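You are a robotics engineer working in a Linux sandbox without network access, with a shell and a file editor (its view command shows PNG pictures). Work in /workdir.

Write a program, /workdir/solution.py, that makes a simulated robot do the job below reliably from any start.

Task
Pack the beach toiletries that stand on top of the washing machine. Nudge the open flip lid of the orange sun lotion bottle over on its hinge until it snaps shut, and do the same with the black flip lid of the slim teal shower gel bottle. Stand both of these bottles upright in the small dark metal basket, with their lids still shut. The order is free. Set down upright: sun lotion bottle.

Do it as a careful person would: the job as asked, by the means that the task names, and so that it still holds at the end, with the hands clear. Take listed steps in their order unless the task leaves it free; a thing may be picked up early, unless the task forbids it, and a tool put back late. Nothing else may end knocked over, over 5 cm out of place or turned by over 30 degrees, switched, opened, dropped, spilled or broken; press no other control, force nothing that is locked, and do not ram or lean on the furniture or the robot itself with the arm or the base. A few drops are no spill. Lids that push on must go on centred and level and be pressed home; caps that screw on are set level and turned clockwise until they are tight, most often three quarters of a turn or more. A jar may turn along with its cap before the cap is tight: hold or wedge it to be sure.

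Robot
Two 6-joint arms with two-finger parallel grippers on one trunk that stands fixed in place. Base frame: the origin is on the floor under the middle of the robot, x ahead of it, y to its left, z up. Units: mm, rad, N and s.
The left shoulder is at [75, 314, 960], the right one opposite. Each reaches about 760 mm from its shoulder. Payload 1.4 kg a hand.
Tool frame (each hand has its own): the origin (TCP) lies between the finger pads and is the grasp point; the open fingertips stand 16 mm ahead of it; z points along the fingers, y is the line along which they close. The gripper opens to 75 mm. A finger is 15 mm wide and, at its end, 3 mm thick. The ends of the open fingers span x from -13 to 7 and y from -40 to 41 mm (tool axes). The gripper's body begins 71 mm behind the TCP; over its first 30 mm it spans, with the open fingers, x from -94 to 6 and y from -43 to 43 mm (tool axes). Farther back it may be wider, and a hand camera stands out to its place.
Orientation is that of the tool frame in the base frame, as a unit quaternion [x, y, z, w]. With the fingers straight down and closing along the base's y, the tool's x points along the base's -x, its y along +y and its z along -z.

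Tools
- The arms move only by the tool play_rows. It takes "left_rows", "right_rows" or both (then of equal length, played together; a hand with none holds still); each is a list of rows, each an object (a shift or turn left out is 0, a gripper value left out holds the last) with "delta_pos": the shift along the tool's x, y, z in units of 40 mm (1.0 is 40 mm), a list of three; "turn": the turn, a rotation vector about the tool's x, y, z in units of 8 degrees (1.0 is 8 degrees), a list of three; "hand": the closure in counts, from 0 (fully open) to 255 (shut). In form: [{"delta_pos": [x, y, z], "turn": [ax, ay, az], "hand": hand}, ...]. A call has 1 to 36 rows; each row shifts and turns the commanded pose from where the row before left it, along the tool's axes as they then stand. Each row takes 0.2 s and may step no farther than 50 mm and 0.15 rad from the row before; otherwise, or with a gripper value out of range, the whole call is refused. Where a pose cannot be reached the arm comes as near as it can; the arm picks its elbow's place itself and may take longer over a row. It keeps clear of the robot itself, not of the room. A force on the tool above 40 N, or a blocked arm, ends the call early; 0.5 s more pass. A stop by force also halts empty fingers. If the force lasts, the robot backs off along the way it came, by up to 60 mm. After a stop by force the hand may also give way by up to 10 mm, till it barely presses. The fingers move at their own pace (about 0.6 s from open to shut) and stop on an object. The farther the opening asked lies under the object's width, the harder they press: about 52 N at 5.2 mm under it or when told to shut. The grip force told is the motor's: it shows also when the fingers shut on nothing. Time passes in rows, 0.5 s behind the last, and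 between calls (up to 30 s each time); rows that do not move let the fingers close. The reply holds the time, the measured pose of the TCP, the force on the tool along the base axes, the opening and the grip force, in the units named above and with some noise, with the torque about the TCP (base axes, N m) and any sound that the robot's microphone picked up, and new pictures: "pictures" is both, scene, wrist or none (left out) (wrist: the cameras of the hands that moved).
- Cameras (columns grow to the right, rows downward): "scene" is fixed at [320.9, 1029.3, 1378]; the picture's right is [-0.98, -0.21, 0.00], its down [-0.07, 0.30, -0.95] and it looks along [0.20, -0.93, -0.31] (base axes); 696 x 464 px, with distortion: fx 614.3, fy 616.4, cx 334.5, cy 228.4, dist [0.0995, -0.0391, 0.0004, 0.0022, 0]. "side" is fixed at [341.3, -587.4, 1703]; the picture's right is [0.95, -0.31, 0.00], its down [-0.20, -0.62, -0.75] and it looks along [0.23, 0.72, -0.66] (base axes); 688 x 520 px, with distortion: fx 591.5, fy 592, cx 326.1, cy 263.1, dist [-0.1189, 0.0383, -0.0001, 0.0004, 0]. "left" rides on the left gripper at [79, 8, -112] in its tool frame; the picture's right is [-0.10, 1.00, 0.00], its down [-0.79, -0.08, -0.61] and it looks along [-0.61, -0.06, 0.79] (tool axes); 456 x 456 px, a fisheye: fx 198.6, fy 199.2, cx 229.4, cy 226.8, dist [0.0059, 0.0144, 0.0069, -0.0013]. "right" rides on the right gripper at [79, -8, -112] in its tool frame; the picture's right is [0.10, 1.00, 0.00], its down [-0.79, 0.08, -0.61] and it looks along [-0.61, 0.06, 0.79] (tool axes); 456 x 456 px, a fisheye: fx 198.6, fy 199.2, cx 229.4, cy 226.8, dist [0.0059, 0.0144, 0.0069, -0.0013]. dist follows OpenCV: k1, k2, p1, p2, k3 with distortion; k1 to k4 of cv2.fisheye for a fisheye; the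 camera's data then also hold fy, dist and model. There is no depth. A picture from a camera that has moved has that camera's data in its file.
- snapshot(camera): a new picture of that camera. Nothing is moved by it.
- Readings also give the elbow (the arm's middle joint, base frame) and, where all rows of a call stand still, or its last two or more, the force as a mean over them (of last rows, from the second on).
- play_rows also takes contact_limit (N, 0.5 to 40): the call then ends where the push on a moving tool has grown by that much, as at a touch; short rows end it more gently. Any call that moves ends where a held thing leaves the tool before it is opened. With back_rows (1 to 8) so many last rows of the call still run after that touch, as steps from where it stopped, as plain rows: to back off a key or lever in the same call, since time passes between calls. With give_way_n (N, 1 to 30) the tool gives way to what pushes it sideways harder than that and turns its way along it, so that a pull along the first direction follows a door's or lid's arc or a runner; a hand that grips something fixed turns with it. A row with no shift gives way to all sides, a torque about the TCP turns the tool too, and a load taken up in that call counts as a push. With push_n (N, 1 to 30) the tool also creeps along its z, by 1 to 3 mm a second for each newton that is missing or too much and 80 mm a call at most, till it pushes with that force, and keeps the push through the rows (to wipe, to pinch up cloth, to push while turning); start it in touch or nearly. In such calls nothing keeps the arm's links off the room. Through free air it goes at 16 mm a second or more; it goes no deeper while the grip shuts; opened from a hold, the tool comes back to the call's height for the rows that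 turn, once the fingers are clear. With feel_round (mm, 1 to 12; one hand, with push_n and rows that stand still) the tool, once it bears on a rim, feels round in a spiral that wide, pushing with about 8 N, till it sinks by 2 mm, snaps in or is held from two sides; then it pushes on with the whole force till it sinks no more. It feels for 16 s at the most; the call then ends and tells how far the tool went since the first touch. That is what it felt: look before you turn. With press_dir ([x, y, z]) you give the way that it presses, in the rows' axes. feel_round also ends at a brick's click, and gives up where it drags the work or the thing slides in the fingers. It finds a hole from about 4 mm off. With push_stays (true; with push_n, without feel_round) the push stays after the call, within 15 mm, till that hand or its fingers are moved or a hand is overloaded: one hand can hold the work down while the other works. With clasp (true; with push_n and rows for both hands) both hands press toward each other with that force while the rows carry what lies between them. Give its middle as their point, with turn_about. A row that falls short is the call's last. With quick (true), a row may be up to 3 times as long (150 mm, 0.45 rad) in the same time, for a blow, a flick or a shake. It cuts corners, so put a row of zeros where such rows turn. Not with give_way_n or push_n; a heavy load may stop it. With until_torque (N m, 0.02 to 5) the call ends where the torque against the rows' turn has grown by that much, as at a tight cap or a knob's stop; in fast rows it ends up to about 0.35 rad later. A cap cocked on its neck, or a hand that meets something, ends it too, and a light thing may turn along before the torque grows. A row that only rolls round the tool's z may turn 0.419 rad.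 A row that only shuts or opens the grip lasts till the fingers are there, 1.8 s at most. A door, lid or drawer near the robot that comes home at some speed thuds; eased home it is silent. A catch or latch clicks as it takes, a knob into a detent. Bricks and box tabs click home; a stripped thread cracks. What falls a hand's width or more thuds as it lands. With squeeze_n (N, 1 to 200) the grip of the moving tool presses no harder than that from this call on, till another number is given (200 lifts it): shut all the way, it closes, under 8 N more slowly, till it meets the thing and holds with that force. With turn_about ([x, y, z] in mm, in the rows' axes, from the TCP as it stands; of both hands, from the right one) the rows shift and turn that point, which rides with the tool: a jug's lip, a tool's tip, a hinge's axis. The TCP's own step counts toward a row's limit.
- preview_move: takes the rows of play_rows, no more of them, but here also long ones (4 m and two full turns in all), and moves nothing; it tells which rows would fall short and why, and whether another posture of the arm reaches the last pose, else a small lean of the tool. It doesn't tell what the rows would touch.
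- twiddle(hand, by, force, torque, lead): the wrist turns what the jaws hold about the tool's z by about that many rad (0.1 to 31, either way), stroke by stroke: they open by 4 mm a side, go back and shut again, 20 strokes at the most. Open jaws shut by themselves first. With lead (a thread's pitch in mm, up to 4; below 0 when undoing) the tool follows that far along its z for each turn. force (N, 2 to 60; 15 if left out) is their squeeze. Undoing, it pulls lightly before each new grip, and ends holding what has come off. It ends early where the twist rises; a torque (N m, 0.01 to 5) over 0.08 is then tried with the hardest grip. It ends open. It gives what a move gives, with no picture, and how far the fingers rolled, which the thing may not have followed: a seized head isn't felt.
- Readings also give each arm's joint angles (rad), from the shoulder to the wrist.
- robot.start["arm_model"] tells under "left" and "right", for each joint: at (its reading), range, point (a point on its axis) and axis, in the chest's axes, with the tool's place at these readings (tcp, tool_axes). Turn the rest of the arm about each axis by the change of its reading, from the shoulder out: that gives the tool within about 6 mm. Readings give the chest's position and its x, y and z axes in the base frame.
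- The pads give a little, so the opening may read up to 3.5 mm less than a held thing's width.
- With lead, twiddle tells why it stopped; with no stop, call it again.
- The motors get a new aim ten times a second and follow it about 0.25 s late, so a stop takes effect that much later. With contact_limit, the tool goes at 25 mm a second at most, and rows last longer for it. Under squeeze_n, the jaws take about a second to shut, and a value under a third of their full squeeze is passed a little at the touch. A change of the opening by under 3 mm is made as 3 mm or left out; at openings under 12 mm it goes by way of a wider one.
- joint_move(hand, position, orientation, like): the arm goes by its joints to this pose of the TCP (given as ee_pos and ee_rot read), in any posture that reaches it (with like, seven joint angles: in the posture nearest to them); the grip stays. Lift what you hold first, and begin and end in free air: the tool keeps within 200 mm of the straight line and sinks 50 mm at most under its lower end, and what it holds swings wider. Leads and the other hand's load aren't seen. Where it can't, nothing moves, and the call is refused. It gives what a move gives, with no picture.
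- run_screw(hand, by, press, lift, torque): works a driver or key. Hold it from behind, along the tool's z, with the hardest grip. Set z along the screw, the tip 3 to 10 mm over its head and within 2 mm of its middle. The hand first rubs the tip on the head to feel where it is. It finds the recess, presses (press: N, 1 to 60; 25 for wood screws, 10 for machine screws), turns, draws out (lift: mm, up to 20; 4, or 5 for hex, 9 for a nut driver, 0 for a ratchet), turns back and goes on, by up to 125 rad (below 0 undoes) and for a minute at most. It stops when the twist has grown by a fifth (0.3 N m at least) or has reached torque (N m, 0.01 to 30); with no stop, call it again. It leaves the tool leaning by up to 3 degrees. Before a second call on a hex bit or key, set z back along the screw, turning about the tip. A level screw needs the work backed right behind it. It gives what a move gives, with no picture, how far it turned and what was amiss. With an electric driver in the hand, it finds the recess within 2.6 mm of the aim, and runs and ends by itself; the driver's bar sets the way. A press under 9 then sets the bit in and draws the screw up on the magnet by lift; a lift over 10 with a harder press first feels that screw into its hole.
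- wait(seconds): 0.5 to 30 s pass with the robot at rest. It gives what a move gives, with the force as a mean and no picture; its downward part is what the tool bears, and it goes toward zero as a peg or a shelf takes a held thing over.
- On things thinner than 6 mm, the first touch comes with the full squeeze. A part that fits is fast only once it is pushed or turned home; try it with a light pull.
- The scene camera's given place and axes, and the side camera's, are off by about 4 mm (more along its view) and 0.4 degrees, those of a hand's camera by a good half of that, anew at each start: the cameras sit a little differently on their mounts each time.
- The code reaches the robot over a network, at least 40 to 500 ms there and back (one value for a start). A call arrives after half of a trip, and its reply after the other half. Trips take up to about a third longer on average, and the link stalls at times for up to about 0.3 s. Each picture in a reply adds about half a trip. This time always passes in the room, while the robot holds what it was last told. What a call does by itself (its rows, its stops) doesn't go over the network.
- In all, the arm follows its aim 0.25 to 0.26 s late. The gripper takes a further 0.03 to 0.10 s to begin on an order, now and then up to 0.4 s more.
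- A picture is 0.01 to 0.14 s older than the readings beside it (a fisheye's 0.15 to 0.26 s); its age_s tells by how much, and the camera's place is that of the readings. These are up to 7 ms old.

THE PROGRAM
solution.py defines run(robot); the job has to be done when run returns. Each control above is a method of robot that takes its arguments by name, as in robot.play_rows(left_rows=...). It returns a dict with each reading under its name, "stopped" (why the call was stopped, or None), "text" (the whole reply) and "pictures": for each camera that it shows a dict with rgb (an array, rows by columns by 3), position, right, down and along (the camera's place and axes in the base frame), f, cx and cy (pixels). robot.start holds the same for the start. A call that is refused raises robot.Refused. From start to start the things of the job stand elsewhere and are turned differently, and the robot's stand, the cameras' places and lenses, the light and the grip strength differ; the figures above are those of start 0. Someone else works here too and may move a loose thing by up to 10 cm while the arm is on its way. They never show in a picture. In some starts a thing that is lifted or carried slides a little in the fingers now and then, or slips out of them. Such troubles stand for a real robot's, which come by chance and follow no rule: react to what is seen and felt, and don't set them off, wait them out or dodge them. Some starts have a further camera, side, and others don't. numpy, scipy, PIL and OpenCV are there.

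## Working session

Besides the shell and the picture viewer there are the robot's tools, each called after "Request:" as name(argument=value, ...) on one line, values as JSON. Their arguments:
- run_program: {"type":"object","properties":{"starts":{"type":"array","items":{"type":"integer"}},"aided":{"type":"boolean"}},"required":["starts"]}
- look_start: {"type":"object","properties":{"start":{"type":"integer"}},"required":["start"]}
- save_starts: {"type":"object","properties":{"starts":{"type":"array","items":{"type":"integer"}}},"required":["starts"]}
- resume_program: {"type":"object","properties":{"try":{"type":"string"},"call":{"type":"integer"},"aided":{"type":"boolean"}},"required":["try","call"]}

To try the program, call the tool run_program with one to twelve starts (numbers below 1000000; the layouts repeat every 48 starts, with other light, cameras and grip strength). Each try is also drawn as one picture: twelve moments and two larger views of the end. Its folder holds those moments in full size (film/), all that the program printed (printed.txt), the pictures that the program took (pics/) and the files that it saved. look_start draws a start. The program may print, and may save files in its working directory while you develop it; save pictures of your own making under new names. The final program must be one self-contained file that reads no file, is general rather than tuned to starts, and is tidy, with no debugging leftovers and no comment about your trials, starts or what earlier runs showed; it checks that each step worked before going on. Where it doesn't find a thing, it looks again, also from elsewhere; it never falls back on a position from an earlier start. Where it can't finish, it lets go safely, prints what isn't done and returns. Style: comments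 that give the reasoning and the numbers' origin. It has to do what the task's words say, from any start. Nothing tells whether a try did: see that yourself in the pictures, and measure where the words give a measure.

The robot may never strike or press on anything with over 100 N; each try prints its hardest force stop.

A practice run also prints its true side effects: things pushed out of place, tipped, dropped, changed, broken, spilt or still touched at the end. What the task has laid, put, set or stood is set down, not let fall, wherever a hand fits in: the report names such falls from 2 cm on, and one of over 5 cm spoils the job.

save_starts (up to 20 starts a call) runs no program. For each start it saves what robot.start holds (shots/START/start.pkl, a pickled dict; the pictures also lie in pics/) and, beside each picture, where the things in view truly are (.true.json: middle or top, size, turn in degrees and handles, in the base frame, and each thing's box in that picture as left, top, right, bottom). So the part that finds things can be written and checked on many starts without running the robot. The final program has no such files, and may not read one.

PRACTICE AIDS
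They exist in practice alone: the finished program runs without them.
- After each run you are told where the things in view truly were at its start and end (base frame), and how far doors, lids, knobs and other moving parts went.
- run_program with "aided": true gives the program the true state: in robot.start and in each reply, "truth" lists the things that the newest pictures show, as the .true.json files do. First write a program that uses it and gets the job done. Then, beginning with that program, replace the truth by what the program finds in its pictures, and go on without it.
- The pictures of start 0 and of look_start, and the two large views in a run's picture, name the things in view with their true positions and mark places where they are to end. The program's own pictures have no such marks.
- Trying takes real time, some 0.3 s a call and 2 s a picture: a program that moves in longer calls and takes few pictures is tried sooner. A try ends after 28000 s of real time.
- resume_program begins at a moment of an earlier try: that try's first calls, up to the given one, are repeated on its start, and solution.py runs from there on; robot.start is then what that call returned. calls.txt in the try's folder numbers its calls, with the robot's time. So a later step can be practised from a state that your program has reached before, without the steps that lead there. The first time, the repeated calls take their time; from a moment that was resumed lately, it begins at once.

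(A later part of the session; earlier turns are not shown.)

```bash
cd /workdir; cat src/a_base.py src/d_arm.py
```

```text
"""Shuts the flip lids of the sun lotion and the shower gel, and stands both bottles in the basket.

The job is a loop: survey the worktop, do the next step that is still open, survey again. A step that
does not work raises Setback, once any bottle in the hand has been stood down, and is tried again from
the new survey. A lid counts as shut when its click was heard and no survey shows it standing up; a
bottle counts as packed when the survey shows it upright within the basket's walls.

Things are found by fitting their outlines to the pictures. The arms are soft and their readings are
off by degrees, so each picture of a hand camera is first squared to the room's straight lines, and a
hand works by what it has seen itself from close by.

Lengths are in mm. Poses are 4 x 4 matrices, in the base frame unless said otherwise.
"""
import contextlib
import copy

import cv2
import numpy as np
from scipy.spatial import ConvexHull
from scipy.spatial.transform import Rotation

UP = np.array([0.0, 0.0, 1.0])
WORKTOP = 850.0   # standard appliance height; only the first guess, each close look measures it


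class Setback(Exception):
    """A step did not work; the job is looked at afresh and the step is tried again."""


# ------------------------------------------------------------------ geometry

def unit(v):
    v = np.asarray(v, float)
    return v / np.maximum(np.linalg.norm(v, axis=-1, keepdims=True), 1e-12)


def rot(v):
    return Rotation.from_rotvec(v).as_matrix()


def rotvec(R):
    return Rotation.from_matrix(R).as_rotvec()


def squared(axes):
    """The rotation nearest to three axes that are given with rounding."""
    u, _, vt = np.linalg.svd(np.array(axes, float).T)
    return u @ vt


def spin(degrees):
    return rot(UP * np.radians(degrees))


def pose(R, p):
    """A 4 x 4 pose, or a stack of them."""
    T = np.zeros(np.broadcast_shapes(np.shape(R)[:-2], np.shape(p)[:-1]) + (4, 4))
    T[..., :3, :3], T[..., :3, 3], T[..., 3, 3] = R, p, 1
    return T


def place(T, points):
    return np.asarray(points, float) @ T[:3, :3].T + T[:3, 3]


def shifted(T, by):
    return pose(T[..., :3, :3], T[..., :3, 3] + by)


def between(a, b, shares):
    """Poses on the straight way from a to b."""
    turn = rotvec(a[:3, :3].T @ b[:3, :3])
    shares = np.asarray(shares, float)[..., None]
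    return pose(a[:3, :3] @ rot(shares * turn), a[:3, 3] + shares * (b[:3, 3] - a[:3, 3]))


def distance(a, b):
    """From pose to pose in mm. A radian counts like 300 mm, about as in a row's limits of 50 mm and 0.15 rad."""
    return max(np.linalg.norm(a[:3, 3] - b[:3, 3]), 300 * np.linalg.norm(rotvec(a[:3, :3].T @ b[:3, :3])))


def line(poses, pace):
    """Poses at most pace mm apart, from behind the first one through all the others."""
    counts = [1 + int(distance(a, b) / pace) for a, b in zip(poses, poses[1:])]
    return np.vstack([between(a, b, np.arange(1, n + 1) / n) for a, b, n in zip(poses, poses[1:], counts)])


def heading(v):
    return np.degrees(np.arctan2(v[1], v[0]))


def lean(T):
    """Degrees between a thing's own z and the vertical."""
    return np.degrees(np.arccos(np.clip(T[2, 2], -1, 1)))


def aim(yaw, pitch, roll=0.0):
    """Tool axes with the fingers heading for yaw, pitch degrees under level, the camera below."""
    fingers_down = np.diag([-1.0, 1.0, -1.0])
    return spin(yaw) @ rot([0, np.radians(pitch - 90), 0]) @ fingers_down @ spin(roll)


def oval(a, b, z, power=2.4, n=48):
    """A level superellipse; 2.4 is the squareness of the bottles' sections."""
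    t = (np.arange(n) + 0.5) * 2 * np.pi / n
    x, y = (np.sign(c) * np.abs(c) ** (2 / power) for c in (np.cos(t), np.sin(t)))
    return np.stack([a * x, b * y, np.full(n, z)], -1)


def box(xs, ys, zs):
    return np.array([[x, y, z] for x in xs for y in ys for z in zs], float)


# The hand as convex parts in tool axes: from the gripper's given spans, the camera's given place, and pictures.

def finger(side, opening):
    """Corners of one finger: a triangular plate, 3 mm thick at its end and 24 at its root."""
    outline = [(7, 16, 3), (-11, 16, 3), (7, -55, 24), (-94, -55, 24), (7, -68, 24), (-94, -68, 24)]
    return np.array([[x, side * (opening / 2 + y), z] for x, z, thick in outline for y in (0, thick)])


PALM = box((-94, 7), (-43, 43), (-66, -101))
WRIST = box((-74, -14), (-30, 30), (-101, -200))
CAMERA = box((-14, 93), (-20, 20), (-98, -128))   # with its stalk


def hand_parts(opening):
    """The fingers come first, the camera last."""
    return [finger(-1, opening), finger(1, opening), PALM, WRIST, CAMERA]


def gaps(goals, parts, points):
    """For each tool pose, how far the points stay from the convex parts (tool axes), at the least."""
    least = np.full(len(goals), np.inf)
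    for part in parts:
        faces = np.unique(ConvexHull(part).equations.round(5), axis=0)
        normals = np.float32(faces[:, :3] @ np.swapaxes(goals[:, :3, :3], 1, 2))
        offsets = np.float32(faces[:, 3:] - normals @ goals[:, :3, 3:])
        least = np.minimum(least, (normals @ np.float32(points.T) + offsets).max(1).min(1))
    return least


# ------------------------------------------------------------------ the arms

class Arm:
    """One arm. Goals are true tool axes with TCP positions as the motors read them.

    The readings are some degrees and millimetres off. Each look measures the turn (`twist`), and
    things are measured from this hand's camera, so that the shift drops out.
    """

    JOINTS = [0, 1, 3, 4, 5, 6]   # the third of the seven readings is a fixed dummy
    STRAIGHT = 0.38               # the least bend of the elbow that the robot accepts, with a little to spare
    # N mm for each radian that a joint trails its aim: the torque it reports, over its lag.
    STIFFNESS = np.array([80e3, 80e3, 80e3, 10e3, 10e3, 10e3])

    def __init__(self, robot, name):
        self.robot, self.name, self.side = robot, name, 1 if name == "left" else -1
        model, chest = robot.start["arm_model"][name], np.array(robot.start["chest position"])
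        self.zero, self.limits, self.axes, self.pivots = (
            np.array(model[key], float)[self.JOINTS] for key in ("at", "range", "axis", "point"))
        self.axes, self.pivots = unit(self.axes), self.pivots + chest
        self.limits[2, 0] = self.STRAIGHT
        self.zero_tool = pose(squared(model["tool_axes"]), model["tcp"] + chest)
        self.twist, self.heard = np.eye(3), ""
        self.note(robot.start)
        self.command = self.read.copy()

    def note(self, reply):
        def get(key):
            return np.array(reply[f"{self.name}_{key}"], float)

        self.read = pose(Rotation.from_quat(get("ee_rot")).as_matrix(), get("ee_pos"))
        self.joints, self.opening = get("joint angles")[self.JOINTS], float(get("gripper_width"))
        self.heard += str(reply.get("heard", ""))

    @property
    def tool(self):
        return pose(self.read[:3, :3] @ self.twist, self.read[:3, 3])

    def as_read(self, goal):
        return pose(goal[..., :3, :3] @ self.twist.T, goal[..., :3, 3])

    def radial(self, point):
        """The heading from the shoulder to a point."""
        return heading(point - self.pivots[0])

    def forward(self, joints):
        """Tool poses and Jacobians for rows of joint angles; a radian counts like 200 mm."""
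        R, p, axes, pivots = np.tile(np.eye(3), (len(joints), 1, 1)), 0, [], []
        for axis, pivot, turn in zip(self.axes, self.pivots, (joints - self.zero).T):
            axes.append(R @ axis)
            pivots.append(R @ pivot + p)
            R = R @ rot(turn[:, None] * axis)
            p = pivots[-1] - R @ pivot
        T, axes = pose(R, p) @ self.zero_tool, np.array(axes)
        return T, np.dstack([np.cross(axes, T[:, :3, 3] - pivots), 200 * axes]).transpose(1, 2, 0)

    @staticmethod
    def miss(wanted, T):
        return np.hstack([wanted[:, :3, 3] - T[:, :3, 3],
                          200 * rotvec(wanted[:, :3, :3] @ np.swapaxes(T[:, :3, :3], 1, 2))])

    def solve(self, commands):
        """Joint angles for a stack of poses, and whether each is reached: damped steps from an elbow-up posture."""
        joints = np.tile([0, 0.6, 1.4, -0.5, np.pi / 2, 0], (len(commands), 1))
        for _ in range(20):
            T, J = self.forward(joints)
            miss, Jt = self.miss(commands, T), np.swapaxes(J, 1, 2)
            step = np.linalg.solve(Jt @ J + 9 * np.eye(6), Jt @ miss[..., None])[..., 0]
            step /= np.maximum(1, np.abs(step).max(1, keepdims=True) / 0.5)
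            joints = np.clip(joints + step, self.limits[:, 0] + 0.02, self.limits[:, 1] - 0.02)
        return joints, np.linalg.norm(miss, axis=1) < 0.5

    def ease(self, goals):
        """For each goal up to 1: the room left for corrections, in reach and at the joints' stops.

        0.2 rad is twice the readings' error. The elbow wants more, as it adds little reach when nearly straight.
        """
        joints, reached = self.solve(self.as_read(goals))
        room = np.minimum(joints - self.limits[:, 0], self.limits[:, 1] - joints)
        return np.where(reached, np.minimum((room / [0.2, 0.2, 0.45, 0.2, 0.2, 0.2]).min(1), 1), -1)

    def levers(self, joints, point):
        """The torque in each joint for a newton straight down at a point of the tool."""
        T, J = self.forward(joints)
        offset = T[:, :3, :3] @ point
        return -(J[:, 2] + (J[:, 3] * offset[:, 1:2] - J[:, 4] * offset[:, :1]) / 200)

    def play(self, rows, **options):
        try:
            reply = self.robot.play_rows(**{f"{self.name}_rows": rows}, **options)
        except self.robot.Refused as refusal:
            raise Setback(f"the {self.name} arm refused a move: {refusal}")
        self.note(reply)
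        if reply["stopped"]:
            self.command = self.read.copy()
            raise Setback(f"the {self.name} arm was {reply['stopped'].split(';')[0]}")

    def follow(self, commands, **options):
        """One row for each commanded pose, in the robot's units of 40 mm and 8 degrees, 36 to a call.

        Rows are relative, and the robot shortens those that are out of reach; the commanded pose
        would then be unknown, so they are brought within reach here.
        """
        joints, reached = self.solve(commands)
        nearest = np.where(reached[:, None, None], commands, self.forward(joints)[0])
        if max(map(distance, commands, nearest)) > 30:   # more than a lead against sag and friction explains
            raise Setback(f"the {self.name} arm cannot reach that far")
        for first in range(0, len(nearest), 36):
            batch = nearest[first:first + 36]
            steps = np.linalg.inv([self.command, *batch[:-1]]) @ batch
            self.play([{"delta_pos": (step[:3, 3] / 40).tolist(),
                        "turn": (np.degrees(rotvec(step[:3, :3])) / 8).tolist()} for step in steps], **options)
            self.command = batch[-1]

    def drive(self, commands, pace):
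        """Takes the commanded pose through these, pace mm a row."""
        self.follow(line([self.command, *commands], pace))

    def move(self, *goals, pace=25):
        self.drive([self.as_read(goal) for goal in goals], pace)

    def nudge(self, *goals, gain=1.0, pace=6):
        """Like move, but keeps the command as far ahead of the tool as it is now, against friction and sag."""
        lead = np.linalg.inv(self.read) @ self.command
        self.drive([between(self.read, self.as_read(goal), gain) @ lead for goal in goals], pace)

    def settle(self, goal, within=1.5):
        """Corrects three quarters of the miss at a time, since a joint that breaks free overshoots."""
        for _ in range(6):
            if distance(goal, self.tool) < 3 * within and np.linalg.norm((goal - self.tool)[:3, 3]) < within:
                break
            self.nudge(goal, gain=0.75)

    def grip(self, opening, **options):
        self.play([{"hand": int(round(255 * (1 - opening / 75)))}], **options)

    def look(self):
        """A picture from this hand's camera with its true pose. The pause outlasts the picture's age of 0.26 s."""
        self.note(self.robot.wait(seconds=0.5))
        view = View(self.robot.snapshot(camera=self.name)["pictures"][self.name])
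        mount = np.linalg.inv(self.read) @ pose(view.R, view.pos)
        view = view.without(place(self.read, part) for part in hand_parts(self.opening)[:4])
        view.R = true_axes(view, [view.R, self.tool[:3, :3] @ mount[:3, :3]])
        self.twist = self.read[:3, :3].T @ view.R @ mount[:3, :3].T
        view.pos = place(self.tool, mount[:3, 3])
        return view
```

```bash
cd /workdir; cat src/e_task.py
```

```text
# ------------------------------------------------------------------ the job

# Where the hands look from: x, y (to the hand's own side), z, yaw (inward) and pitch. Short of the worktop
# and some 80 mm above the tallest bottle, so that they can be taken before anything is known.
LOOKOUTS = [(400, 260, 1135, 20, 35), (400, 170, 1160, 5, 38), (400, 380, 1140, 35, 35)]
ROOMY = 20.0   # mm of clearance that count as plenty: about twice the error of a survey
CARRY = 52.0   # a carried bottle's foot clears the basket's rim by 17 mm, and stays under 50 mm over its floor
GRIP = 123.0   # just under both bottles' shoulders; the fingers then pass over the basket's handle


def back(goals, by):
    """Tool poses drawn back along their fingers."""
    return shifted(goals, -by * goals[..., :3, 2])


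def worth(margin):
    """What a margin adds to a plan's merit: the last bit of room matters little, the first much."""
    return -2 * (1 - margin) ** 2


def upright(T):
    return pose(spin(heading(T[:3, 0])), T[:3, 3])


class Job:
    """What is known of the things, and the steps that are planned from it.

    A plan's margin is the least of its room in reach and in clearance: 1 is plenty, 0 is none. Under
    0.15 (3 mm, as good as a close look is) it is not carried out. The other terms of a merit are
    preferences, scaled so that they decide only between plans that have room.
    """

    def __init__(self, robot):
        self.robot = robot
        self.arms = [Arm(robot, "left"), Arm(robot, "right")]
        self.bottles, self.basket, self.neighbours = toiletries(), Basket(), detergents()
        self.tried = []       # the steps begun so far
        self.missed = set()   # which arm has not found which thing where a survey had it

    # -------------------------------------------------------------- looking

    def go_to_lookout(self, x, y, z, yaw, pitch):
        for arm in self.arms:
            self.travel(arm, pose(aim(-yaw * arm.side, pitch), [x, y * arm.side, z]))
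            # Empty and so near the body, a hand rests within 8 mm of its command; more means a row was cut short.
            if np.linalg.norm((arm.command - arm.read)[:3, 3]) > 8:
                arm.command = arm.read.copy()

    def fixed_views(self):
        return [View(self.robot.snapshot(camera=name)["pictures"][name])
                for name in ("scene", "side") if name in self.robot.start["pictures"]]

    def survey(self):
        """Finds everything from both hands and the fixed cameras, from other places if need be."""
        missing = [self.basket, *self.bottles]
        for lookout in LOOKOUTS:
            self.go_to_lookout(*lookout)
            views = [arm.look() for arm in self.arms] + self.fixed_views()
            for bottle in self.neighbours:
                foot, score = bottle.guess(views)
                if score > 0.6:   # most of one view's worth
                    bottle.T = fit(bottle, pose(np.eye(3), foot), views, [25, 25, 3, 0.3, 0.3, 0.3])[0]
            missing = [thing for thing in missing if not self.find(thing, views)]
            if not missing:
                break
        self.go_to_lookout(*LOOKOUTS[0])
        if self.basket in missing:
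            raise Setback("the basket is not in sight")
        for bottle in self.bottles:
            if bottle in missing:
                bottle.T = None
            bottle.packed = bottle.T is not None and bottle.erect and self.basket.holds(bottle.T[:3, 3])

    def find(self, thing, views):
        """Whether two views, and one of the hands', have the thing's outline; by chance up to a quarter has edges."""
        T, own, shares = thing.find(views)
        self.log("basket" if thing is self.basket else "survey", thing, T, shares, views, own)
        if np.sort(shares)[-2:].mean() < 0.38 or shares[:2].max() < 0.25:
            return False
        thing.T = upright(T)
        if thing in self.bottles:
            # An open lid matches along over half of its outline, the background of a shut one along a quarter.
            thing.shut = thing.shut and thing.openness(views, own) < 0.45
            # A bottle rights itself from up to 8 degrees, so one that rests against something leans by more.
            thing.erect = lean(fit(thing, T, views, [3, 3, 3, 5, 5, 3])[0]) < 7
            self.log("erect", lean(fit(thing, T, views, [3, 3, 3, 5, 5, 3])[0]), thing.openness(views, own))
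        return True

    def observe(self, arm, thing, doubt):
        """Measures a standing thing anew from the hand that is to work there; a survey may be 14 mm off for it.

        A larger miss voids the plan, as the thing may have been moved. One that comes again after a
        new survey may be this arm's own error, so the thing is then also sought twice as widely.
        """
        view = arm.look()
        for reach in (doubt, 2 * doubt) if (arm, thing) in self.missed else (doubt,):
            T, there = thing.refind(view, reach)
            self.log("observe" if thing is not self.basket else "basket", thing, T, [there if thing is self.basket else thing.match(view, T)], [view], [T])
            if there and np.linalg.norm((T - thing.T)[:2, 3]) < 14 + reach:
                self.relocate(thing, T)
                return
        self.missed.add((arm, thing))
        raise Setback(f"the {thing.name} is not where it was")

    def relocate(self, thing, T):
        """Takes a thing's new pose; what stands in the basket goes along with it."""
        for bottle in self.bottles:
            if thing is self.basket and bottle.packed:
                bottle.T = upright(T) @ np.linalg.inv(thing.T) @ bottle.T
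        thing.T = upright(T)

    # -------------------------------------------------------------- planning

    def obstacles(self, but=None):
        """Points on all that is known. A clear jug, which has no colour to go by, stands right of the pink bottle."""
        things = [t for t in (self.basket, *self.bottles, *self.neighbours) if t is not but and t.T is not None]
        points = [np.zeros((1, 3))] + [place(thing.T, thing.skin) for thing in things]
        pink = self.neighbours[1].T
        if pink is not None:
            points.append(pink[:3, 3] + box([5], range(-260, -109, 25), range(30, 151, 30)))
        return np.vstack(points)

    def margins(self, arm, goals, parts, but=None):
        """For each row of poses up to 1: the least room to spare, in reach and clearance."""
        flat = goals.reshape(-1, 4, 4)
        margins = np.minimum(arm.ease(flat), gaps(flat, parts, self.obstacles(but)) / ROOMY)
        return margins.reshape(goals.shape[:-2]).min(-1)

    def headings(self, arm, point, step):
        """Up to 60 degrees off straight; right of the basket never from the right, where the laundry stands."""
        beside_laundry = point[1] < self.basket.T[1, 3] - 80
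        return arm.radial(point) + np.arange(-60, 11 if beside_laundry else 61, step)

    @staticmethod
    def route(arm, start, goal, parts, points, detours, front=0):
        """The least clearance and the way to a goal, straight or by one more pose, that keeps best clear.

        Every 18 mm of a way cost a little, and the square of what they lack of ample clearance.
        """
        def rate(routes):
            ways = [line([start, *route], 18) for route in routes]
            every, ends = np.vstack(ways), np.cumsum([len(way) for way in ways])[:-1]
            room = np.where(arm.ease(every) < 0.1, -100, gaps(every, parts, points))
            return [((np.maximum(0, 1.3 * ROOMY - part) ** 2).sum() + 3 * len(part), part.min(), route)
                    for part, route in zip(np.split(room, ends), routes)]

        rated = rate([[goal]])
        if rated[0][1] < 1.3 * ROOMY:
            vias = [shifted(via, by) for via in between(start, goal, [0, 0.5, 1]) for by in detours]
            vias += [pose(turned[:3, :3], [a[0, 3], b[1, 3], goal[2, 3]])
                     for a, b in ((start, goal), (goal, start)) for turned in (start, goal)]
            rated += rate([[via, goal] for via in vias if via[0, 3] >= front])
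        return min(rated, key=lambda item: item[0])[1:]

    def travel(self, arm, goal):
        """Moves an empty hand; detours lead back toward the robot, aside and up."""
        if distance(arm.tool, goal) > 30:
            detours = box((0, -50, -110), (0, -70, 70), (0, 70, 130))
            _, route = self.route(arm, arm.tool, goal, hand_parts(arm.opening), self.obstacles(), detours)
            self.log("travel", _, len(route))
            arm.move(*route)

    # -------------------------------------------------------------- shutting a lid

    @staticmethod
    def over_lid(bottle, yaw, pad, y, z, slope):
        """The tool's pose with the pad at (0, y, z) from the cap's top, sloping up toward the lid's lip.

        The pad is the spot of the shut fingers' underside (x = 7 in tool axes) that presses. The fingers
        lie almost level, so the lid slides along a flat face.
        """
        R = rot(-bottle.T[:3, 0] * np.radians(slope)) @ aim(yaw, 3)
        return pose(R, place(bottle.T, [0, y, bottle.height + z]) - R @ pad)

    @staticmethod
    def standoff(arm, bottle, yaw):
        """Well short of the bottle, with all of it in view. A pitched hand turns less far aside."""
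        yaw = 0.6 * yaw + 0.4 * arm.radial(bottle.T[:3, 3])
        return pose(aim(yaw, 20), bottle.T[:3, 3] + spin(yaw) @ [-110, 0, bottle.height + 50])

    def plan_press(self, arm, bottle):
        """Margin, lever, heading and pad that give the weak wrist a short lever; the front pad reaches farther."""
        options = []
        for pad, cost in ((np.array([7.0, 0, -28]), 0), (np.array([7.0, 0, -14]), 0.25)):
            yaws = self.headings(arm, bottle.T[:3, 3], 5)
            goals = np.array([[self.standoff(arm, bottle, yaw)]
                              + [self.over_lid(bottle, yaw, pad, *spot)
                                 for spot in ((18, 55, 6), (18, 35, 6), (-12, 8, -3))] for yaw in yaws])
            margins = self.margins(arm, goals, hand_parts(0), bottle)
            levers = np.abs(arm.levers(arm.solve(arm.as_read(goals[:, -1]))[0], pad)[:, 3:]).max(1)
            options += [(2 * worth(margin) - lever / 200 - cost, margin, lever, yaw, pad)
                        for margin, lever, yaw in zip(margins, levers, yaws)]
        return max(options, key=lambda option: option[0])[1:]

    def shut_lid(self, arm, bottle):
        """Folds the lid down with the flat underside of the shut fingers, then presses it home."""
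        margin, lever, yaw, pad = self.plan_press(arm, bottle)
        self.log("press plan", margin, lever, yaw - arm.radial(bottle.T[:3, 3]), pad[2])
        # At full stretch, or where a long lever has let the wrist give way, the bottle is first fetched nearer.
        if not bottle.packed and not bottle.fetched and (margin < 0.4 or (bottle.presses and lever > 135)):
            Transfer(self, arm, bottle, self.nearer).run()
            bottle.fetched = True
            return
        if margin < 0.15:
            raise Setback(f"there is no room to press the lid of the {bottle.name}")
        arm.grip(0)
        self.travel(arm, self.standoff(arm, bottle, yaw))
        self.observe(arm, bottle, 12)
        hover = self.over_lid(bottle, yaw, pad, 18, 55, 6)   # the open lid stands about 28 mm tall, at y = 18
        arm.move(hover, pace=15)
        arm.settle(hover, 3)
        self.observe(arm, bottle, 8)
        arm.settle(self.over_lid(bottle, yaw, pad, 18, 40, 6))
        arm.heard = ""
        bottle.presses += 1
        try:
            # Down and toward the lip at 45 degrees, which turns the lid without pushing the bottle over.
            for share in np.linspace(0, 1, 8)[1:]:
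                arm.nudge(self.over_lid(bottle, yaw, pad, 18 - 30 * share, 40 - 29 * share, 6 - 9 * share))
            self.press(arm, pad)
        finally:
            bottle.shut = "click" in arm.heard
            # Up, and then also back, since an arm that is nearly straight cannot rise far.
            arm.nudge(shifted(arm.tool, 12 * UP), shifted(back(arm.tool, 25), 45 * UP), pace=9)
            arm.move(self.standoff(arm, bottle, yaw), pace=12)
        if not bottle.shut:
            raise Setback(f"the lid of the {bottle.name} did not click")

    def press(self, arm, pad):
        """Presses straight down, harder and harder, until the lid clicks.

        The joints are springs, so a force is a lead of each joint's aim. A lasting lead of 80 mm counts
        as a blocked arm; so 55 mm at most keep the lid down, and the firmer presses are short ones on top,
        up to the 40 N that a lid may take. Between presses the hand is brought back over the spot it touched.
        """
        touch, unloaded = arm.read.copy(), arm.command.copy()
        aims = arm.solve(unloaded[None])[0]
        try:
            for force in (2, 2, 2, 1, 6, 11, 16, 21, 26, 32, 40):
                miss = arm.miss(touch[None], arm.read[None])[0]
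                self.log("press", force, miss, aims[0] - arm.joints)
                if "click" in arm.heard or np.linalg.norm(miss[:3]) > 14:   # shut, or slid off
                    break
                miss[2] = 0
                aims = aims + 0.4 * np.linalg.solve(arm.forward(arm.joints[None])[1][0], miss)
                lead = force * arm.levers(arm.joints[None], pad) / arm.STIFFNESS
                if force <= 2 and distance(arm.forward(aims + lead)[0][0], arm.read) < 55:
                    aims = aims + lead
                with contextlib.suppress(Setback):   # the press has been made even where the robot ends it
                    arm.drive(arm.forward(aims)[0], 10)
                    if force > 2:   # no aim leads its joint by over 30 degrees, which is 5 N m in the wrist
                        lead *= min(1, (0.52 - np.abs(aims - arm.joints).max()) / np.abs(lead).max())
                        arm.follow(arm.forward(aims + np.c_[[0.5, 1, 1, 1, 1, 0.5, 0, 0]] * lead)[0], quick=True)
        finally:
            arm.drive([unloaded], 12)

    # -------------------------------------------------------------- moving a bottle

    def in_basket(self, arm, bottle):
        """Spots on the basket's floor and their merits.

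        Each bottle keeps to the side it comes from, at least 25 and best 55 mm from the middle or from
        the other bottle, so that no hand has to reach past a standing bottle.
        """
        basket = self.basket
        spots = place(basket.T, box(np.arange(-50, 51, 10), np.arange(-72, 73, 6), [basket.FLOOR]))
        others = [other.T[1, 3] for other in self.bottles if other.packed and other is not bottle]
        aside = arm.side * (spots[:, 1] - (others[0] if others else basket.T[1, 3]))
        return spots, np.minimum(aside, 55) / 90 + np.minimum(aside - 25, 0) / 20

    def nearer(self, arm, bottle):
        """Spots on the worktop and their merits, the nearer the better.

        The worktop is known to be there as far forward as anything stands on it. 45 mm from the basket
        leave 11 mm beside the bottle's widest side.
        """
        front = min(place(self.basket.T, self.basket.tray)[:, 0].min() + 70,
                    *(other.T[0, 3] for other in self.bottles if other.T is not None))
        x, y, z = bottle.T[:3, 3]
        spots = box(np.arange(front, x + 1, 15), y - arm.side * np.arange(0, 61, 15), [z])
        spots = spots[(np.abs(place(np.linalg.inv(self.basket.T), spots)[:, :2]) > self.basket.HALF + 45).any(1)]
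        return spots, -np.linalg.norm(spots - arm.pivots[1], axis=1) / 100

    def plan_place(self, arm, bottle, hold, opening, where):
        """The best margin and standing pose for a bottle that is held at pose `hold`."""
        spots, merits = where(arm, bottle)
        if not len(spots):
            return -1, None
        yaws = self.headings(arm, spots.mean(0), 10)
        turns = np.array([spin(yaw - heading(hold[2, :2])) for yaw in yaws])
        stands = pose(turns[:, None], spots).reshape(-1, 4, 4)
        merits = (merits - np.abs(yaws - arm.radial(spots.mean(0)))[:, None] / 400).ravel()
        room = np.minimum(gaps(stands, [bottle.hull], self.obstacles(bottle)) / (0.8 * ROOMY), 1.5)
        short_list = np.argsort(-merits - worth(np.minimum(room, 1)))[:900]   # the arm's part is slow to reckon
        stands, merits, room = stands[short_list], merits[short_list], room[short_list]
        goals = stands @ np.linalg.inv(hold)
        ways = np.stack([goals, back(goals, 35), back(goals, 70), shifted(goals, CARRY * UP)], 1)
        margins = np.minimum(self.margins(arm, ways, hand_parts(opening), bottle), room)
        best = np.argmax(worth(margins) + 0.1 * room + merits)
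        return margins[best], stands[best]

    @staticmethod
    def grasp_pose(bottle, yaw, pitch):
        """The bottle's axis lies 6 mm behind the TCP, so that the fingertips reach round an oval."""
        return pose(aim(yaw, pitch), bottle.T[:3, 3] + spin(yaw) @ [6, 0, GRIP])

    def plan_grasp(self, arm, bottle, where):
        """Margin, heading and pitch that take a bottle most nearly by its flat sides, and let it be set down."""
        options = []
        yaws = self.headings(arm, bottle.T[:3, 3], 5)
        askew = np.abs((yaws - heading(bottle.T[:3, 0]) + 90) % 180 - 90)
        for pitch, cost in ((20, 0), (8, 0.1)):   # pitched, the camera clears the basket; flat, it reaches farther
            goals = np.array([self.grasp_pose(bottle, yaw, pitch) for yaw in yaws])
            ways = np.stack([goals, back(goals, 60), back(goals, 120), shifted(goals, CARRY * UP)], 1)
            margins = self.margins(arm, ways, hand_parts(75), bottle)
            best = np.argmax(worth(margins) - askew / 150)
            hold = np.linalg.inv(goals[best]) @ bottle.T
            margin = min(margins[best], self.plan_place(arm, bottle, hold, 60, where)[0])
            options.append((worth(margin) - askew[best] / 150 - cost, margin, yaws[best], pitch))
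        return max(options, key=lambda option: option[0])[1:]

    def inspect_basket(self, arm):
        """The readings' errors change with posture, so the hand measures the basket from close by."""
        middle = self.basket.T[:3, 3]
        yaw = arm.radial(middle)
        goals = np.array([pose(aim(yaw, pitch), middle + spin(yaw) @ [-short, 0, height])
                          for short in (130, 160, 190, 220) for height, pitch in ((215, 35), (195, 25))])
        margins = self.margins(arm, goals[:, None], hand_parts(arm.opening))
        self.travel(arm, goals[np.argmax(np.minimum(margins, 0.6))])
        self.observe(arm, self.basket, 14)

    # -------------------------------------------------------------- the whole

    def next_step(self):
        """Lids first, while the bottles stand free; then the side with the narrow compartment is filled first.

        A bottle is the task of the arm on its side of the basket. After five tries a step lets the others
        go first, as they may make room for it; after nine it is given up.
        """
        left, right = self.arms
        pairs = [(left if bottle.T[1, 3] > self.basket.T[1, 3] else right, bottle)
                 for bottle in self.bottles if bottle.T is not None]
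        steps = [(self.shut_lid, arm, bottle) for arm, bottle in pairs if not bottle.shut and bottle.presses < 5]
        pairs.sort(key=lambda pair: pair[0].side * self.basket.T[1, 1])
        steps += [(self.pack, arm, bottle) for arm, bottle in pairs if not bottle.packed]
        steps = [step for step in steps if self.tried.count(step) < 9]
        return min(steps, key=lambda step: self.tried.count(step) // 5, default=None)

    def pack(self, arm, bottle):
        Transfer(self, arm, bottle, self.in_basket).run()

    def work(self):
        for arm in self.arms:   # up and in first: the hands begin low, in front of the machine
            x, y, _ = arm.read[:3, 3]
            with contextlib.suppress(Setback):
                arm.move(pose(arm.tool[:3, :3], [min(x, 330), y / 2 + 150 * arm.side, 980]))
        for _ in range(40):   # four steps of nine tries, and a few surveys to spare
            try:
                self.survey()
                step = self.next_step()
                if step is None:
                    break
                self.tried.append(step)
                step[0](*step[1:])
            except Setback as setback:
                self.log("setback plan", str(setback))
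                print(f"Setback: {setback}.")

    def report(self):
        undone = [f"the lid of the {bottle.name} is not known to be shut" for bottle in self.bottles if not bottle.shut]
        undone += [f"the {bottle.name} does not stand in the basket" for bottle in self.bottles if not bottle.packed]
        print("Not done: " + "; ".join(undone) + "." if undone else "Done: both bottles stand shut in the basket.")
```

```bash
cd /workdir; cat src/f_transfer.py fin_tail.py; cat dev/run1.py; cat dev/t30.py
```

```text
class Transfer:
    """A bottle's way to one of the spots that `where` offers: in one hand, while the other one rests and watches."""

    def __init__(self, job, arm, bottle, where):
        self.job, self.arm, self.bottle, self.where, self.basket = job, arm, bottle, where, job.basket
        self.watcher = job.arms[arm is job.arms[0]]
        self.surveyed = self.basket.T   # the basket as all cameras together have it
        self.watched = fit(self.basket, self.surveyed, [self.watch()], [12, 12, 12, 0.3, 0.3, 2])   # and the watcher
        self.hold = None       # the bottle's pose in the tool's axes
        self.checked = None    # its pose, its colour in the picture and the fingers' opening when last measured
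        self.turned = 0.0      # degrees that it had then turned between the fingers since the look before
        self.trail = []        # the bottle's poses so far

    def watch(self):
        return self.clear_of_hand(self.watcher.look())

    def clear_of_hand(self, view):
        return view.without([place(self.bottle.T, self.bottle.hull),
                             *(place(self.arm.tool, part) for part in hand_parts(self.arm.opening))])

    def basket_moved(self):
        """Whether the basket has been moved; the models then move along.

        Where the watcher no longer sees its outline, it is sought together with the fixed cameras. The
        working arm may merely hide it, so a new place has to fit better, and differ by more than a survey's error.
        """
        basket, view, (seen, _, share) = self.basket, self.watch(), self.watched
        now, _, shares = fit(basket, seen, [view], [2, 2, 2, 0.3, 0.3, 1])
        self.job.log("watch", share, shares, distance(seen, now))
        if shares[0] > 0.8 * share[0] and distance(seen, now) < 8:
            return False
        views = [view, *map(self.clear_of_hand, self.job.fixed_views())]
        (T, _, shares), (_, _, unmoved) = basket.find(views), fit(basket, self.surveyed, views, [2, 2, 2, 0.3, 0.3, 1])
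        T = min((upright(T) @ turn for turn in TURNS), key=lambda T: distance(T, self.surveyed))
        self.job.log("watch plan", shares, unmoved, distance(T, self.surveyed))
        if shares.mean() < unmoved.mean() + 0.05 or distance(T, self.surveyed) < 12:
            return False
        T[2, 3] = self.surveyed[2, 3]
        self.job.relocate(basket, T @ np.linalg.inv(self.surveyed) @ basket.T)
        self.surveyed, self.watched = T, fit(basket, T, [view], [12, 12, 12, 0.3, 0.3, 2])
        return True

    def measure(self):
        """Finds the bottle in the hand, and returns the view.

        While it sits fast, its colour fills the same pixels as before; a slide of 10 mm changes over a third.
        What the basket hides counts as unchanged.
        """
        arm, bottle, whole = self.arm, self.bottle, self.arm.look()
        if arm.opening < 15:   # even a cap is 25 mm thick
            self.hold = None
            raise Setback(f"the {bottle.name} has slipped out of the hand")
        # The fingers turn an oval toward its flat sides; their opening, with 2 mm for the pads' give, tells how far.
        T = arm.tool @ self.hold
        askew = (heading(T[:3, 0]) - heading(arm.tool[:3, 2]) + 90) % 180 - 90
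        T = T @ pose(spin(np.copysign(bottle.askew(GRIP, arm.opening + 2), askew) - askew), [0, 0, 0])
        view, colour = whole.without(self.basket.pieces_before(whole, T[:3, 3])), whole.tint(*bottle.colour)
        before = colour if self.checked is None else self.checked[1]
        colour = np.where(view.free > 0, colour, before)
        same = np.minimum(colour, before).sum() / max(np.maximum(colour, before).sum(), 1)
        if same > 0.68:
            bottle.T = fit(bottle, T, [view], [3, 3, 1.5, 3, 3, 3])[0]
        else:
            bottle.T = bottle.find_slid(view, arm.tool, T)
        self.job.log("turned", heading((np.linalg.inv(arm.tool @ self.hold) @ bottle.T)[:3, 0]))
        self.job.log("hold", bottle, bottle.T, [same, bottle.match(view, bottle.T)], [view], None)
        # There may be no room for the hand to undo a turn, so the way back turns along with the bottle.
        self.turned = heading((np.linalg.inv(arm.tool @ self.hold) @ bottle.T)[:3, 0])
        self.trail = [step @ pose(spin(self.turned), [0, 0, 0]) for step in self.trail]
        self.hold, self.checked = np.linalg.inv(arm.tool) @ bottle.T, (bottle.T, colour, arm.opening)
        return whole

    def fingers_shifted(self):
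        """Both bottles taper above the grip, so a slide shows in the opening, which is steady to 0.1 mm."""
        return abs(self.arm.opening - self.checked[2]) > 0.5

    def check_due(self, spacing):
        """After so many mm or half a radian, and at once where the fingers have shifted on the bottle."""
        T, now = self.checked[0], self.arm.tool @ self.hold
        return np.linalg.norm((now - T)[:3, 3]) > spacing or distance(now, T) > 150 or self.fingers_shifted()

    def check(self):
        """Measures, and gives up a hold that has reached the cap, or leans too far to be righted on the way."""
        view = self.measure()
        if np.linalg.inv(self.hold)[2, 3] > GRIP + 18 or lean(self.bottle.T) > 15:
            raise Setback(f"the {self.bottle.name} has slid in the fingers")
        return view

    def track_basket(self, view):
        """A loaded arm sags unread, by up to 15 mm more as it reaches out; against the basket that drops out."""
        view = view.without(place(bottle.T, bottle.hull) for bottle in self.job.bottles if bottle.T is not None)
        self.job.relocate(self.basket, fit(self.basket, self.basket.T, [view], [3, 3, 4, 0.3, 0.3, 1])[0])

    def hand_for(self, T):
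        return T @ np.linalg.inv(self.hold)

    def reach_round(self, yaw, pitch):
        """Brings the open fingers round the standing bottle, measuring it anew on the way."""
        job, arm, bottle = self.job, self.arm, self.bottle
        arm.grip(75, squeeze_n=200)
        standoff = back(job.grasp_pose(bottle, yaw, pitch), 120)
        job.travel(arm, standoff)
        job.observe(arm, bottle, 12)
        try:
            for short in (65, 0):
                goal = back(job.grasp_pose(bottle, yaw, pitch), short)
                arm.nudge(between(arm.tool, goal, 0.5), pace=8)
                arm.nudge(goal, pace=8)
                arm.settle(goal, 2)
                job.observe(arm, bottle, 6)
                arm.settle(back(job.grasp_pose(bottle, yaw, pitch), short), 2)
            if self.basket_moved():
                raise Setback("the basket has been moved")
        except Setback:
            arm.nudge(standoff, pace=8)
            raise

    def inward(self):
        """A place a short step nearer to the basket, and so farther from the worktop's edges, if there is room."""
        stands = shifted(upright(self.bottle.T), box(range(-24, 25, 12), self.arm.side * np.array([0, -10, -20]), [0]))
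        ways = self.hand_for(shifted(stands[:, None], np.outer([0, CARRY], UP)))
        margins = np.minimum(gaps(stands, [self.bottle.hull], self.job.obstacles(self.bottle)) / ROOMY,
                             self.job.margins(self.arm, ways, hand_parts(75), self.bottle))
        return stands[np.argmax(worth(margins) - np.linalg.norm((stands - self.basket.T)[:, :2, 3], axis=1) / 60)]

    def lift(self):
        """Just clear, inward, and up: in short steps, so that a slipping bottle is noticed while it is low."""
        arm = self.arm
        self.check()
        # Bottle and basket stand on one level, so this look tells the basket's height for this hand as well.
        self.job.relocate(self.basket, shifted(self.basket.T, (self.bottle.T - self.basket.T)[2, 3] * UP))
        stood, inward = upright(self.bottle.T), self.inward()
        self.trail = [shifted(stood, 12 * UP)]
        for stand, height in ((stood, 10), (inward, 12), (inward, CARRY)):
            self.trail.append(pose(self.trail[-1][:3, :3], stand[:3, 3] + 12 * UP))
            for _ in range(14):
                goal = self.hand_for(shifted(self.trail[-1], (height - 12) * UP))
                if np.linalg.norm((goal - arm.tool)[:3, 3]) < 4:
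                    break
                arm.nudge(goal, gain=min(0.8, 9 / np.linalg.norm((goal - arm.tool)[:3, 3])))
                if self.check_due(22):
                    self.check()

    def plan_way(self):
        """In the basket's axes: where the bottle is to stand, and its poses on the way to above there."""
        job, arm, bottle, level = self.job, self.arm, self.bottle, self.basket.T[2, 3]
        bottle.T = arm.tool @ self.hold
        margin, stand = job.plan_place(arm, bottle, self.hold, min(75, arm.opening + 28), self.where)
        job.log("place plan", margin, None if stand is None else stand @ np.linalg.inv(self.hold))
        if margin < 0.15:
            raise Setback(f"there is no room to set the {bottle.name} down")
        start, goal = (shifted(upright(T), (level + CARRY - T[2, 3]) * UP) @ np.linalg.inv(self.hold)
                       for T in (bottle.T, stand))
        parts = hand_parts(arm.opening) + [place(self.hold, bottle.hull)]
        points = job.obstacles(bottle)
        points = points[points[:, 2] > level + self.basket.RIM + 5]   # the height takes care of the rim
        front = min(start[0, 3], goal[0, 3], self.basket.T[0, 3] - 50)   # never out over the worktop's edge
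        for heights in ([0], [0, 75]):   # low if possible, so that a slip cannot end in a long fall
            room, route = job.route(arm, start, goal, parts, points, box((0, -35, 35), (0, -60, 60), heights), front)
            if room > 10:
                break
        job.log("carry plan", room, *[g[:3, 3] for g in route])
        if room < 3:
            raise Setback(f"there is no room to carry the {bottle.name}")
        into_basket = np.linalg.inv(self.basket.T)
        return into_basket @ stand, list(into_basket @ line([start, *route], 16) @ self.hold)

    def carry(self):
        """Brings the bottle over its place, which it returns, with an eye on the hold and on the basket."""
        arm = self.arm
        stand, way = self.plan_way()
        while way:
            step = way.pop(0)
            goal = self.hand_for(self.basket.T @ step)
            arm.nudge(goal, pace=8)
            if arm.read[2, 3] < goal[2, 3] - 6:   # of the 17 mm over the rim, a third may go unheeded and 5 must stay
                arm.settle(goal, 4)
            if arm.read[2, 3] < goal[2, 3] - 12:
                raise Setback(f"the {self.bottle.name} cannot be held high enough")
            self.trail.append(goal @ self.hold)
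            if not way or self.check_due(32):
                view = self.check()
                if self.basket_moved() or abs(self.turned) > 10:   # more than two looks differ by
                    stand, way = self.plan_way()
                else:
                    self.track_basket(view)
        arm.settle(self.hand_for(self.basket.T @ step), 2)
        return self.basket.T @ stand

    def lower(self, goal):
        """Goes down over a tool pose, the last part in small steps, until the hand no longer follows."""
        arm, stalled = self.arm, []
        for _ in range(30):
            z = arm.read[2, 3]
            arm.nudge(pose(goal[:3, :3], [*goal[:2, 3], z - np.clip((z - goal[2, 3]) / 3, 5, 12)]), pace=3)
            stalled = stalled + [arm.command] if z - arm.read[2, 3] < 1.5 else []
            self.job.log("lower", arm.read[2, 3] - goal[2, 3])
            # Above the expected height a standstill may be the joints' friction, which takes more lead to overcome.
            if len(stalled) >= (3 if z < goal[2, 3] + 6 else 6):
                return arm.drive(stalled[:1], 6)

    def set_down(self, stand):
        """Lowers the bottle onto its foot and rights it there: with its foot and height it topples at 8 degrees."""
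        for _ in range(3):
            self.lower(self.hand_for(stand))
            slid = self.fingers_shifted()   # then it lands early, and the basket may hide by how much
            self.measure()
            if self.bottle.T[2, 3] > stand[2, 3] + 20 and not slid:   # the rim is 31 mm above the floor
                raise Setback(f"the {self.bottle.name} has come down on something")
            if lean(self.bottle.T) < 3:
                break
            stand = upright(self.bottle.T)
            self.arm.settle(self.hand_for(stand))

    def put_back(self):
        """Retraces the way as far as the first free place, and stands the bottle there."""
        self.measure()
        self.trail = self.trail or [upright(self.bottle.T)]
        self.arm.settle(shifted(self.arm.tool, max(0, (self.trail[-1] - self.bottle.T)[2, 3]) * UP), 4)
        while self.trail:
            step = self.trail.pop()
            self.arm.nudge(self.hand_for(step), pace=8)
            stand = shifted(step, (self.basket.T - step)[2, 3] * UP)
            if gaps(stand[None], [self.bottle.hull], self.job.obstacles(self.bottle))[0] > 10:
                break
        self.arm.settle(self.hand_for(step), 3)
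        self.measure()
        self.set_down(stand)

    def release(self):
        """Opens as far as the things around allow, and draws back along the fingers."""
        job, arm = self.job, self.arm
        way = np.array([back(arm.tool, short) for short in (0, 15, 30, 50, 75)])
        arm.grip(next((opening for opening in (75, 65) if opening > arm.opening + 20
                       and gaps(way, hand_parts(opening)[:2], job.obstacles(self.bottle)).min() > 10),
                      min(75, arm.opening + 28)), squeeze_n=200)
        for goal in way[1:]:
            arm.nudge(goal, pace=8)

    def run(self):
        """Takes the bottle with 30 N, which holds it several times over and is gentle on its thin wall."""
        job, arm, bottle = self.job, self.arm, self.bottle
        if self.where == job.in_basket:
            job.inspect_basket(arm)
        margin, yaw, pitch = job.plan_grasp(arm, bottle, self.where)
        job.log("grasp plan", margin, yaw - arm.radial(bottle.T[:3, 3]), pitch)
        if margin < 0.2:
            raise Setback(f"there is no room to move the {bottle.name}")
        self.reach_round(yaw, pitch)
        self.hold = np.linalg.inv(arm.tool) @ bottle.T
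        try:
            with contextlib.suppress(Setback):   # to the robot, a bottle that turns between the fingers has left them
                arm.grip(0, squeeze_n=30)
            job.log("gripped", arm.opening)
            self.lift()
            self.set_down(self.carry())
        except Setback:
            job.log("trouble plan", str(__import__("sys").exc_info()[1]))
            for _ in range(3):   # the fingers are not to open before the bottle stands somewhere
                with contextlib.suppress(Setback):
                    if self.hold is not None:
                        self.put_back()
                    break
            raise
        finally:
            bottle.T = upright(bottle.T)
            self.release()


def run(robot):
    job = Job(robot)
    job.work()
    job.report()

def wrap(a,m=360): return (a+m/2)%m-m/2
LID={'sun lotion bottle':'orange sun lotion bottle flip lid','shower gel bottle':'teal shower gel bottle flip lid'}
LOGF=open('detail.txt','w')
def _log(self,tag,*a):
    R=self.robot; n=len(R.log)-1; r=lambda x,k=1: np.round(x,k).tolist()
    if tag in('basket','survey','observe','hold'):
        b,T,sh,views,own=a[:5]; t=R.truth.get('top basket' if b.name=='basket' else b.name); s=f'{tag} {getattr(b,"name","")[:3]} {r(T[:3,3],0)} sh {r(np.array(sh,float),2)}'
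        if t:
            if tag=='basket': s+=f' err {r(T[:2,3]-t["top"][:2],0)} yaw {wrap(heading(T[:3,0])-t["yaw"]):.0f}'
            else: s+=f' err {r(place(T,[0,0,b.height/2])-t["centre"],0)} yaw {wrap(heading(T[:3,0])-t["yaw"]):.0f} lean {lean(T):.1f} true tilt {t["tilt"]} foot {t["foot_top_z"][0]} lid {R.truth.get(LID[b.name],{}).get("now")}'
        if tag=='survey': s+=f' lidm {[[round(float(b.lid_match(v,P@t,80)),2) for v,P in zip(views,own)] for t in TURNS]}'
        if tag in('observe','hold'):
            s+=(f' w{self.arms[b.name[1]=="h"].opening} g{(np.linalg.inv(T)@self.arms[b.name[1]=="h"].tool)[2,3]:.0f}' if tag=='hold' else '')+f' dbg{len(DBG)}'; dbg(views[0],b,T,0 if b.shut else 80,f'{n} {tag} {sh[0]:.2f}')
    elif tag=='place plan': s=f'{tag} {a[0]:.2f} '+('' if a[1] is None else f'{r(a[1][:3,3],0)} yaw {heading(a[1][:3,2]):.0f}')
    else: s=tag+' '+' '.join(x if isinstance(x,str) else str(r(x,2)) for x in a)
    print(n,s,file=LOGF,flush=True)
    pass
Job.log=_log
def run(robot):
    robot=Rec(robot)
    try: job=Job(robot); job.work(); job.report()
    except Setback as e: print('SETBACK',e)
    finally: robot.save()
import pickle,numpy as np,sys
from scipy.spatial.transform import Rotation as R
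L=pickle.load(open(f'/workdir/runs/{sys.argv[1]}/log.pkl','rb')); s=sys.argv[4]
name={'left':'sun lotion bottle','right':'shower gel bottle'}[s]
for i in range(int(sys.argv[2]),int(sys.argv[3])):
    n,k,r=L[i]
    if r.get('time') is None: continue
    T={t['name']:t for t in r.get('truth',[]) or []}; t=T.get(name); lid=[v for q,v in T.items() if 'flip lid' in q and name in q]
    M=R.from_quat(r[s+'_ee_rot']).as_matrix()
    print(i,len(k.get(s+'_rows',[])),r[s+'_ee_pos'],'hd %.0f pitch %.1f roll %.1f'%(np.degrees(np.arctan2(M[1,2],M[0,2])),-np.degrees(np.arcsin(M[2,2])),np.degrees(np.arcsin(M[2,1]))),'F',r[s+'_contact_force'],t and (t['centre'],t['tilt']),lid and (lid[0]['now'],lid[0].get('centre')),r.get('heard',''))
```

```bash
cd /workdir; ls runs | tail -20; grep -n "press\|observe\|setback" runs/034_start128/detail.txt | head -60; sed -n 40,52p runs/034_start128/calls.txt | cut -c1-300
```

```text
032_start118
032_start119
032_start120
032_start121
032_start122
032_start123
032_start124
032_start125
032_start126
032_start127
032_start136
032_start137
033_start118
033_start119
034_start118
034_start119
034_start126
034_start128
034_start129
034_start130
8:10 press plan 0.91 117.85 -60.0 -28.0
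10:14 observe sun [646.0, 216.0, 856.0] sh [0.93] err [-1.0, 1.0, 6.0] yaw 1 lean 0.2 true tilt 0 foot 850.0 lid 80.0 dbg0
11:18 observe sun [642.0, 213.0, 857.0] sh [1.05] err [-5.0, -1.0, 7.0] yaw -1 lean 0.0 true tilt 0 foot 850.0 lid 80.0 dbg1
12:31 press 2 [0.0, 0.0, 0.0, 0.0, 0.0, 0.0] [-0.01, -0.01, 0.01, -0.01, -0.0, 0.0]
13:32 press 2 [0.2, -0.7, 1.2, 0.16, -1.81, -0.18] [-0.0, 0.0, 0.01, 0.01, -0.0, 0.0]
14:33 press 2 [0.5, -0.9, 2.1, 0.31, -1.57, -0.01] [-0.0, 0.01, 0.02, 0.04, -0.0, -0.0]
15:34 press 1 [0.5, -0.6, 2.7, 0.16, -1.81, -0.18] [-0.0, 0.03, 0.03, 0.06, -0.0, 0.0]
16:35 press 6 [0.4, -0.6, 3.3, 0.71, -1.49, -0.39] [-0.0, 0.03, 0.03, 0.08, -0.0, -0.0]
17:37 press 11 [0.4, -0.6, 3.2, -0.39, 0.95, -0.23] [-0.0, 0.03, 0.03, 0.08, -0.0, -0.0]
18:39 press 16 [1.1, 0.1, 3.4, 0.63, -1.1, 0.0] [-0.0, 0.04, 0.02, 0.09, 0.0, -0.01]
19:41 press 21 [0.3, -0.1, 3.4, -0.09, 0.39, 0.4] [-0.0, 0.03, 0.03, 0.08, 0.0, -0.0]
20:43 press 26 [0.9, -0.4, 3.5, 0.7, -2.52, 0.22] [-0.0, 0.04, 0.03, 0.07, 0.0, -0.01]
22:45 press 32 [3.5, 0.6, 2.9, 0.44, 0.69, 1.43] [-0.0, 0.04, 0.01, 0.1, 0.01, -0.01]
24:47 press 40 [11.3, 1.4, 1.2, 0.43, -0.77, 4.94] [-0.0, 0.07, -0.03, 0.11, 0.03, -0.02]
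25:52 setback plan the lid of the sun lotion bottle did not click
39:77 press plan 1.0 114.1 -60.0 -28.0
41:81 observe sho [662.0, -143.0, 841.0] sh [0.69] err [9.0, -3.0, -9.0] yaw -4 lean 0.2 true tilt 0 foot 850.0 lid 80.0 dbg2
42:84 observe sho [660.0, -144.0, 843.0] sh [0.8] err [7.0, -4.0, -7.0] yaw -3 lean 0.0 true tilt 0 foot 850.0 lid 80.0 dbg3
43:93 press 2 [0.0, 0.0, 0.0, 0.0, 0.0, 0.0] [0.01, 0.03, -0.03, 0.01, 0.0, -0.01]
44:94 press 2 [-0.2, -0.2, 0.8, 0.39, 0.15, 0.35] [0.01, 0.04, -0.02, 0.04, -0.0, -0.0]
45:95 press 2 [-0.3, -0.4, 1.6, 0.31, 0.79, -0.14] [0.01, 0.06, -0.02, 0.07, -0.01, 0.0]
46:96 press 1 [-0.8, -0.6, 2.4, -0.28, 0.76, 0.52] [0.01, 0.07, -0.0, 0.09, -0.01, 0.0]
47:97 press 6 [-0.7, -0.8, 2.3, -0.28, 0.76, 0.52] [0.01, 0.06, 0.0, 0.09, -0.01, -0.0]
48:99 press 11 [-0.9, -0.7, 2.3, -1.02, 2.61, 0.89] [0.0, 0.06, 0.0, 0.11, -0.02, 0.0]
49:101 press 16 [-0.4, -0.4, 2.4, -1.2, 2.98, 0.52] [0.0, 0.07, -0.02, 0.13, -0.02, 0.0]
51:103 press 21 [-0.5, -0.8, 5.0, -0.35, -0.15, 0.39] [0.0, 0.05, 0.01, 0.1, -0.02, -0.01]
69:140 observe sho [669.0, -139.0, 839.0] sh [0.73] err [16.0, -0.0, -11.0] yaw 1 lean 0.1 true tilt 0 foot 850.0 lid -0.0 dbg4
70:146 observe sho [664.0, -142.0, 841.0] sh [0.71] err [12.0, -3.0, -9.0] yaw 2 lean 0.2 true tilt 0 foot 850.0 lid -0.0 dbg5
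71:153 observe sho [662.0, -142.0, 842.0] sh [0.63] err [9.0, -3.0, -8.0] yaw 2 lean 0.1 true tilt 0 foot 850.0 lid -0.0 dbg6
40 46.0 s play_rows
41 48.2 s play_rows
42 48.9 s play_rows
43 51.1 s play_rows
44 51.8 s play_rows
45 53.2 s play_rows
46 54.8 s play_rows
47 56.1 s play_rows
48 57.6 s play_rows
49 59.8 s play_rows
50 61.4 s play_rows
51 63.3 s play_rows
52 66.7 s play_rows
```

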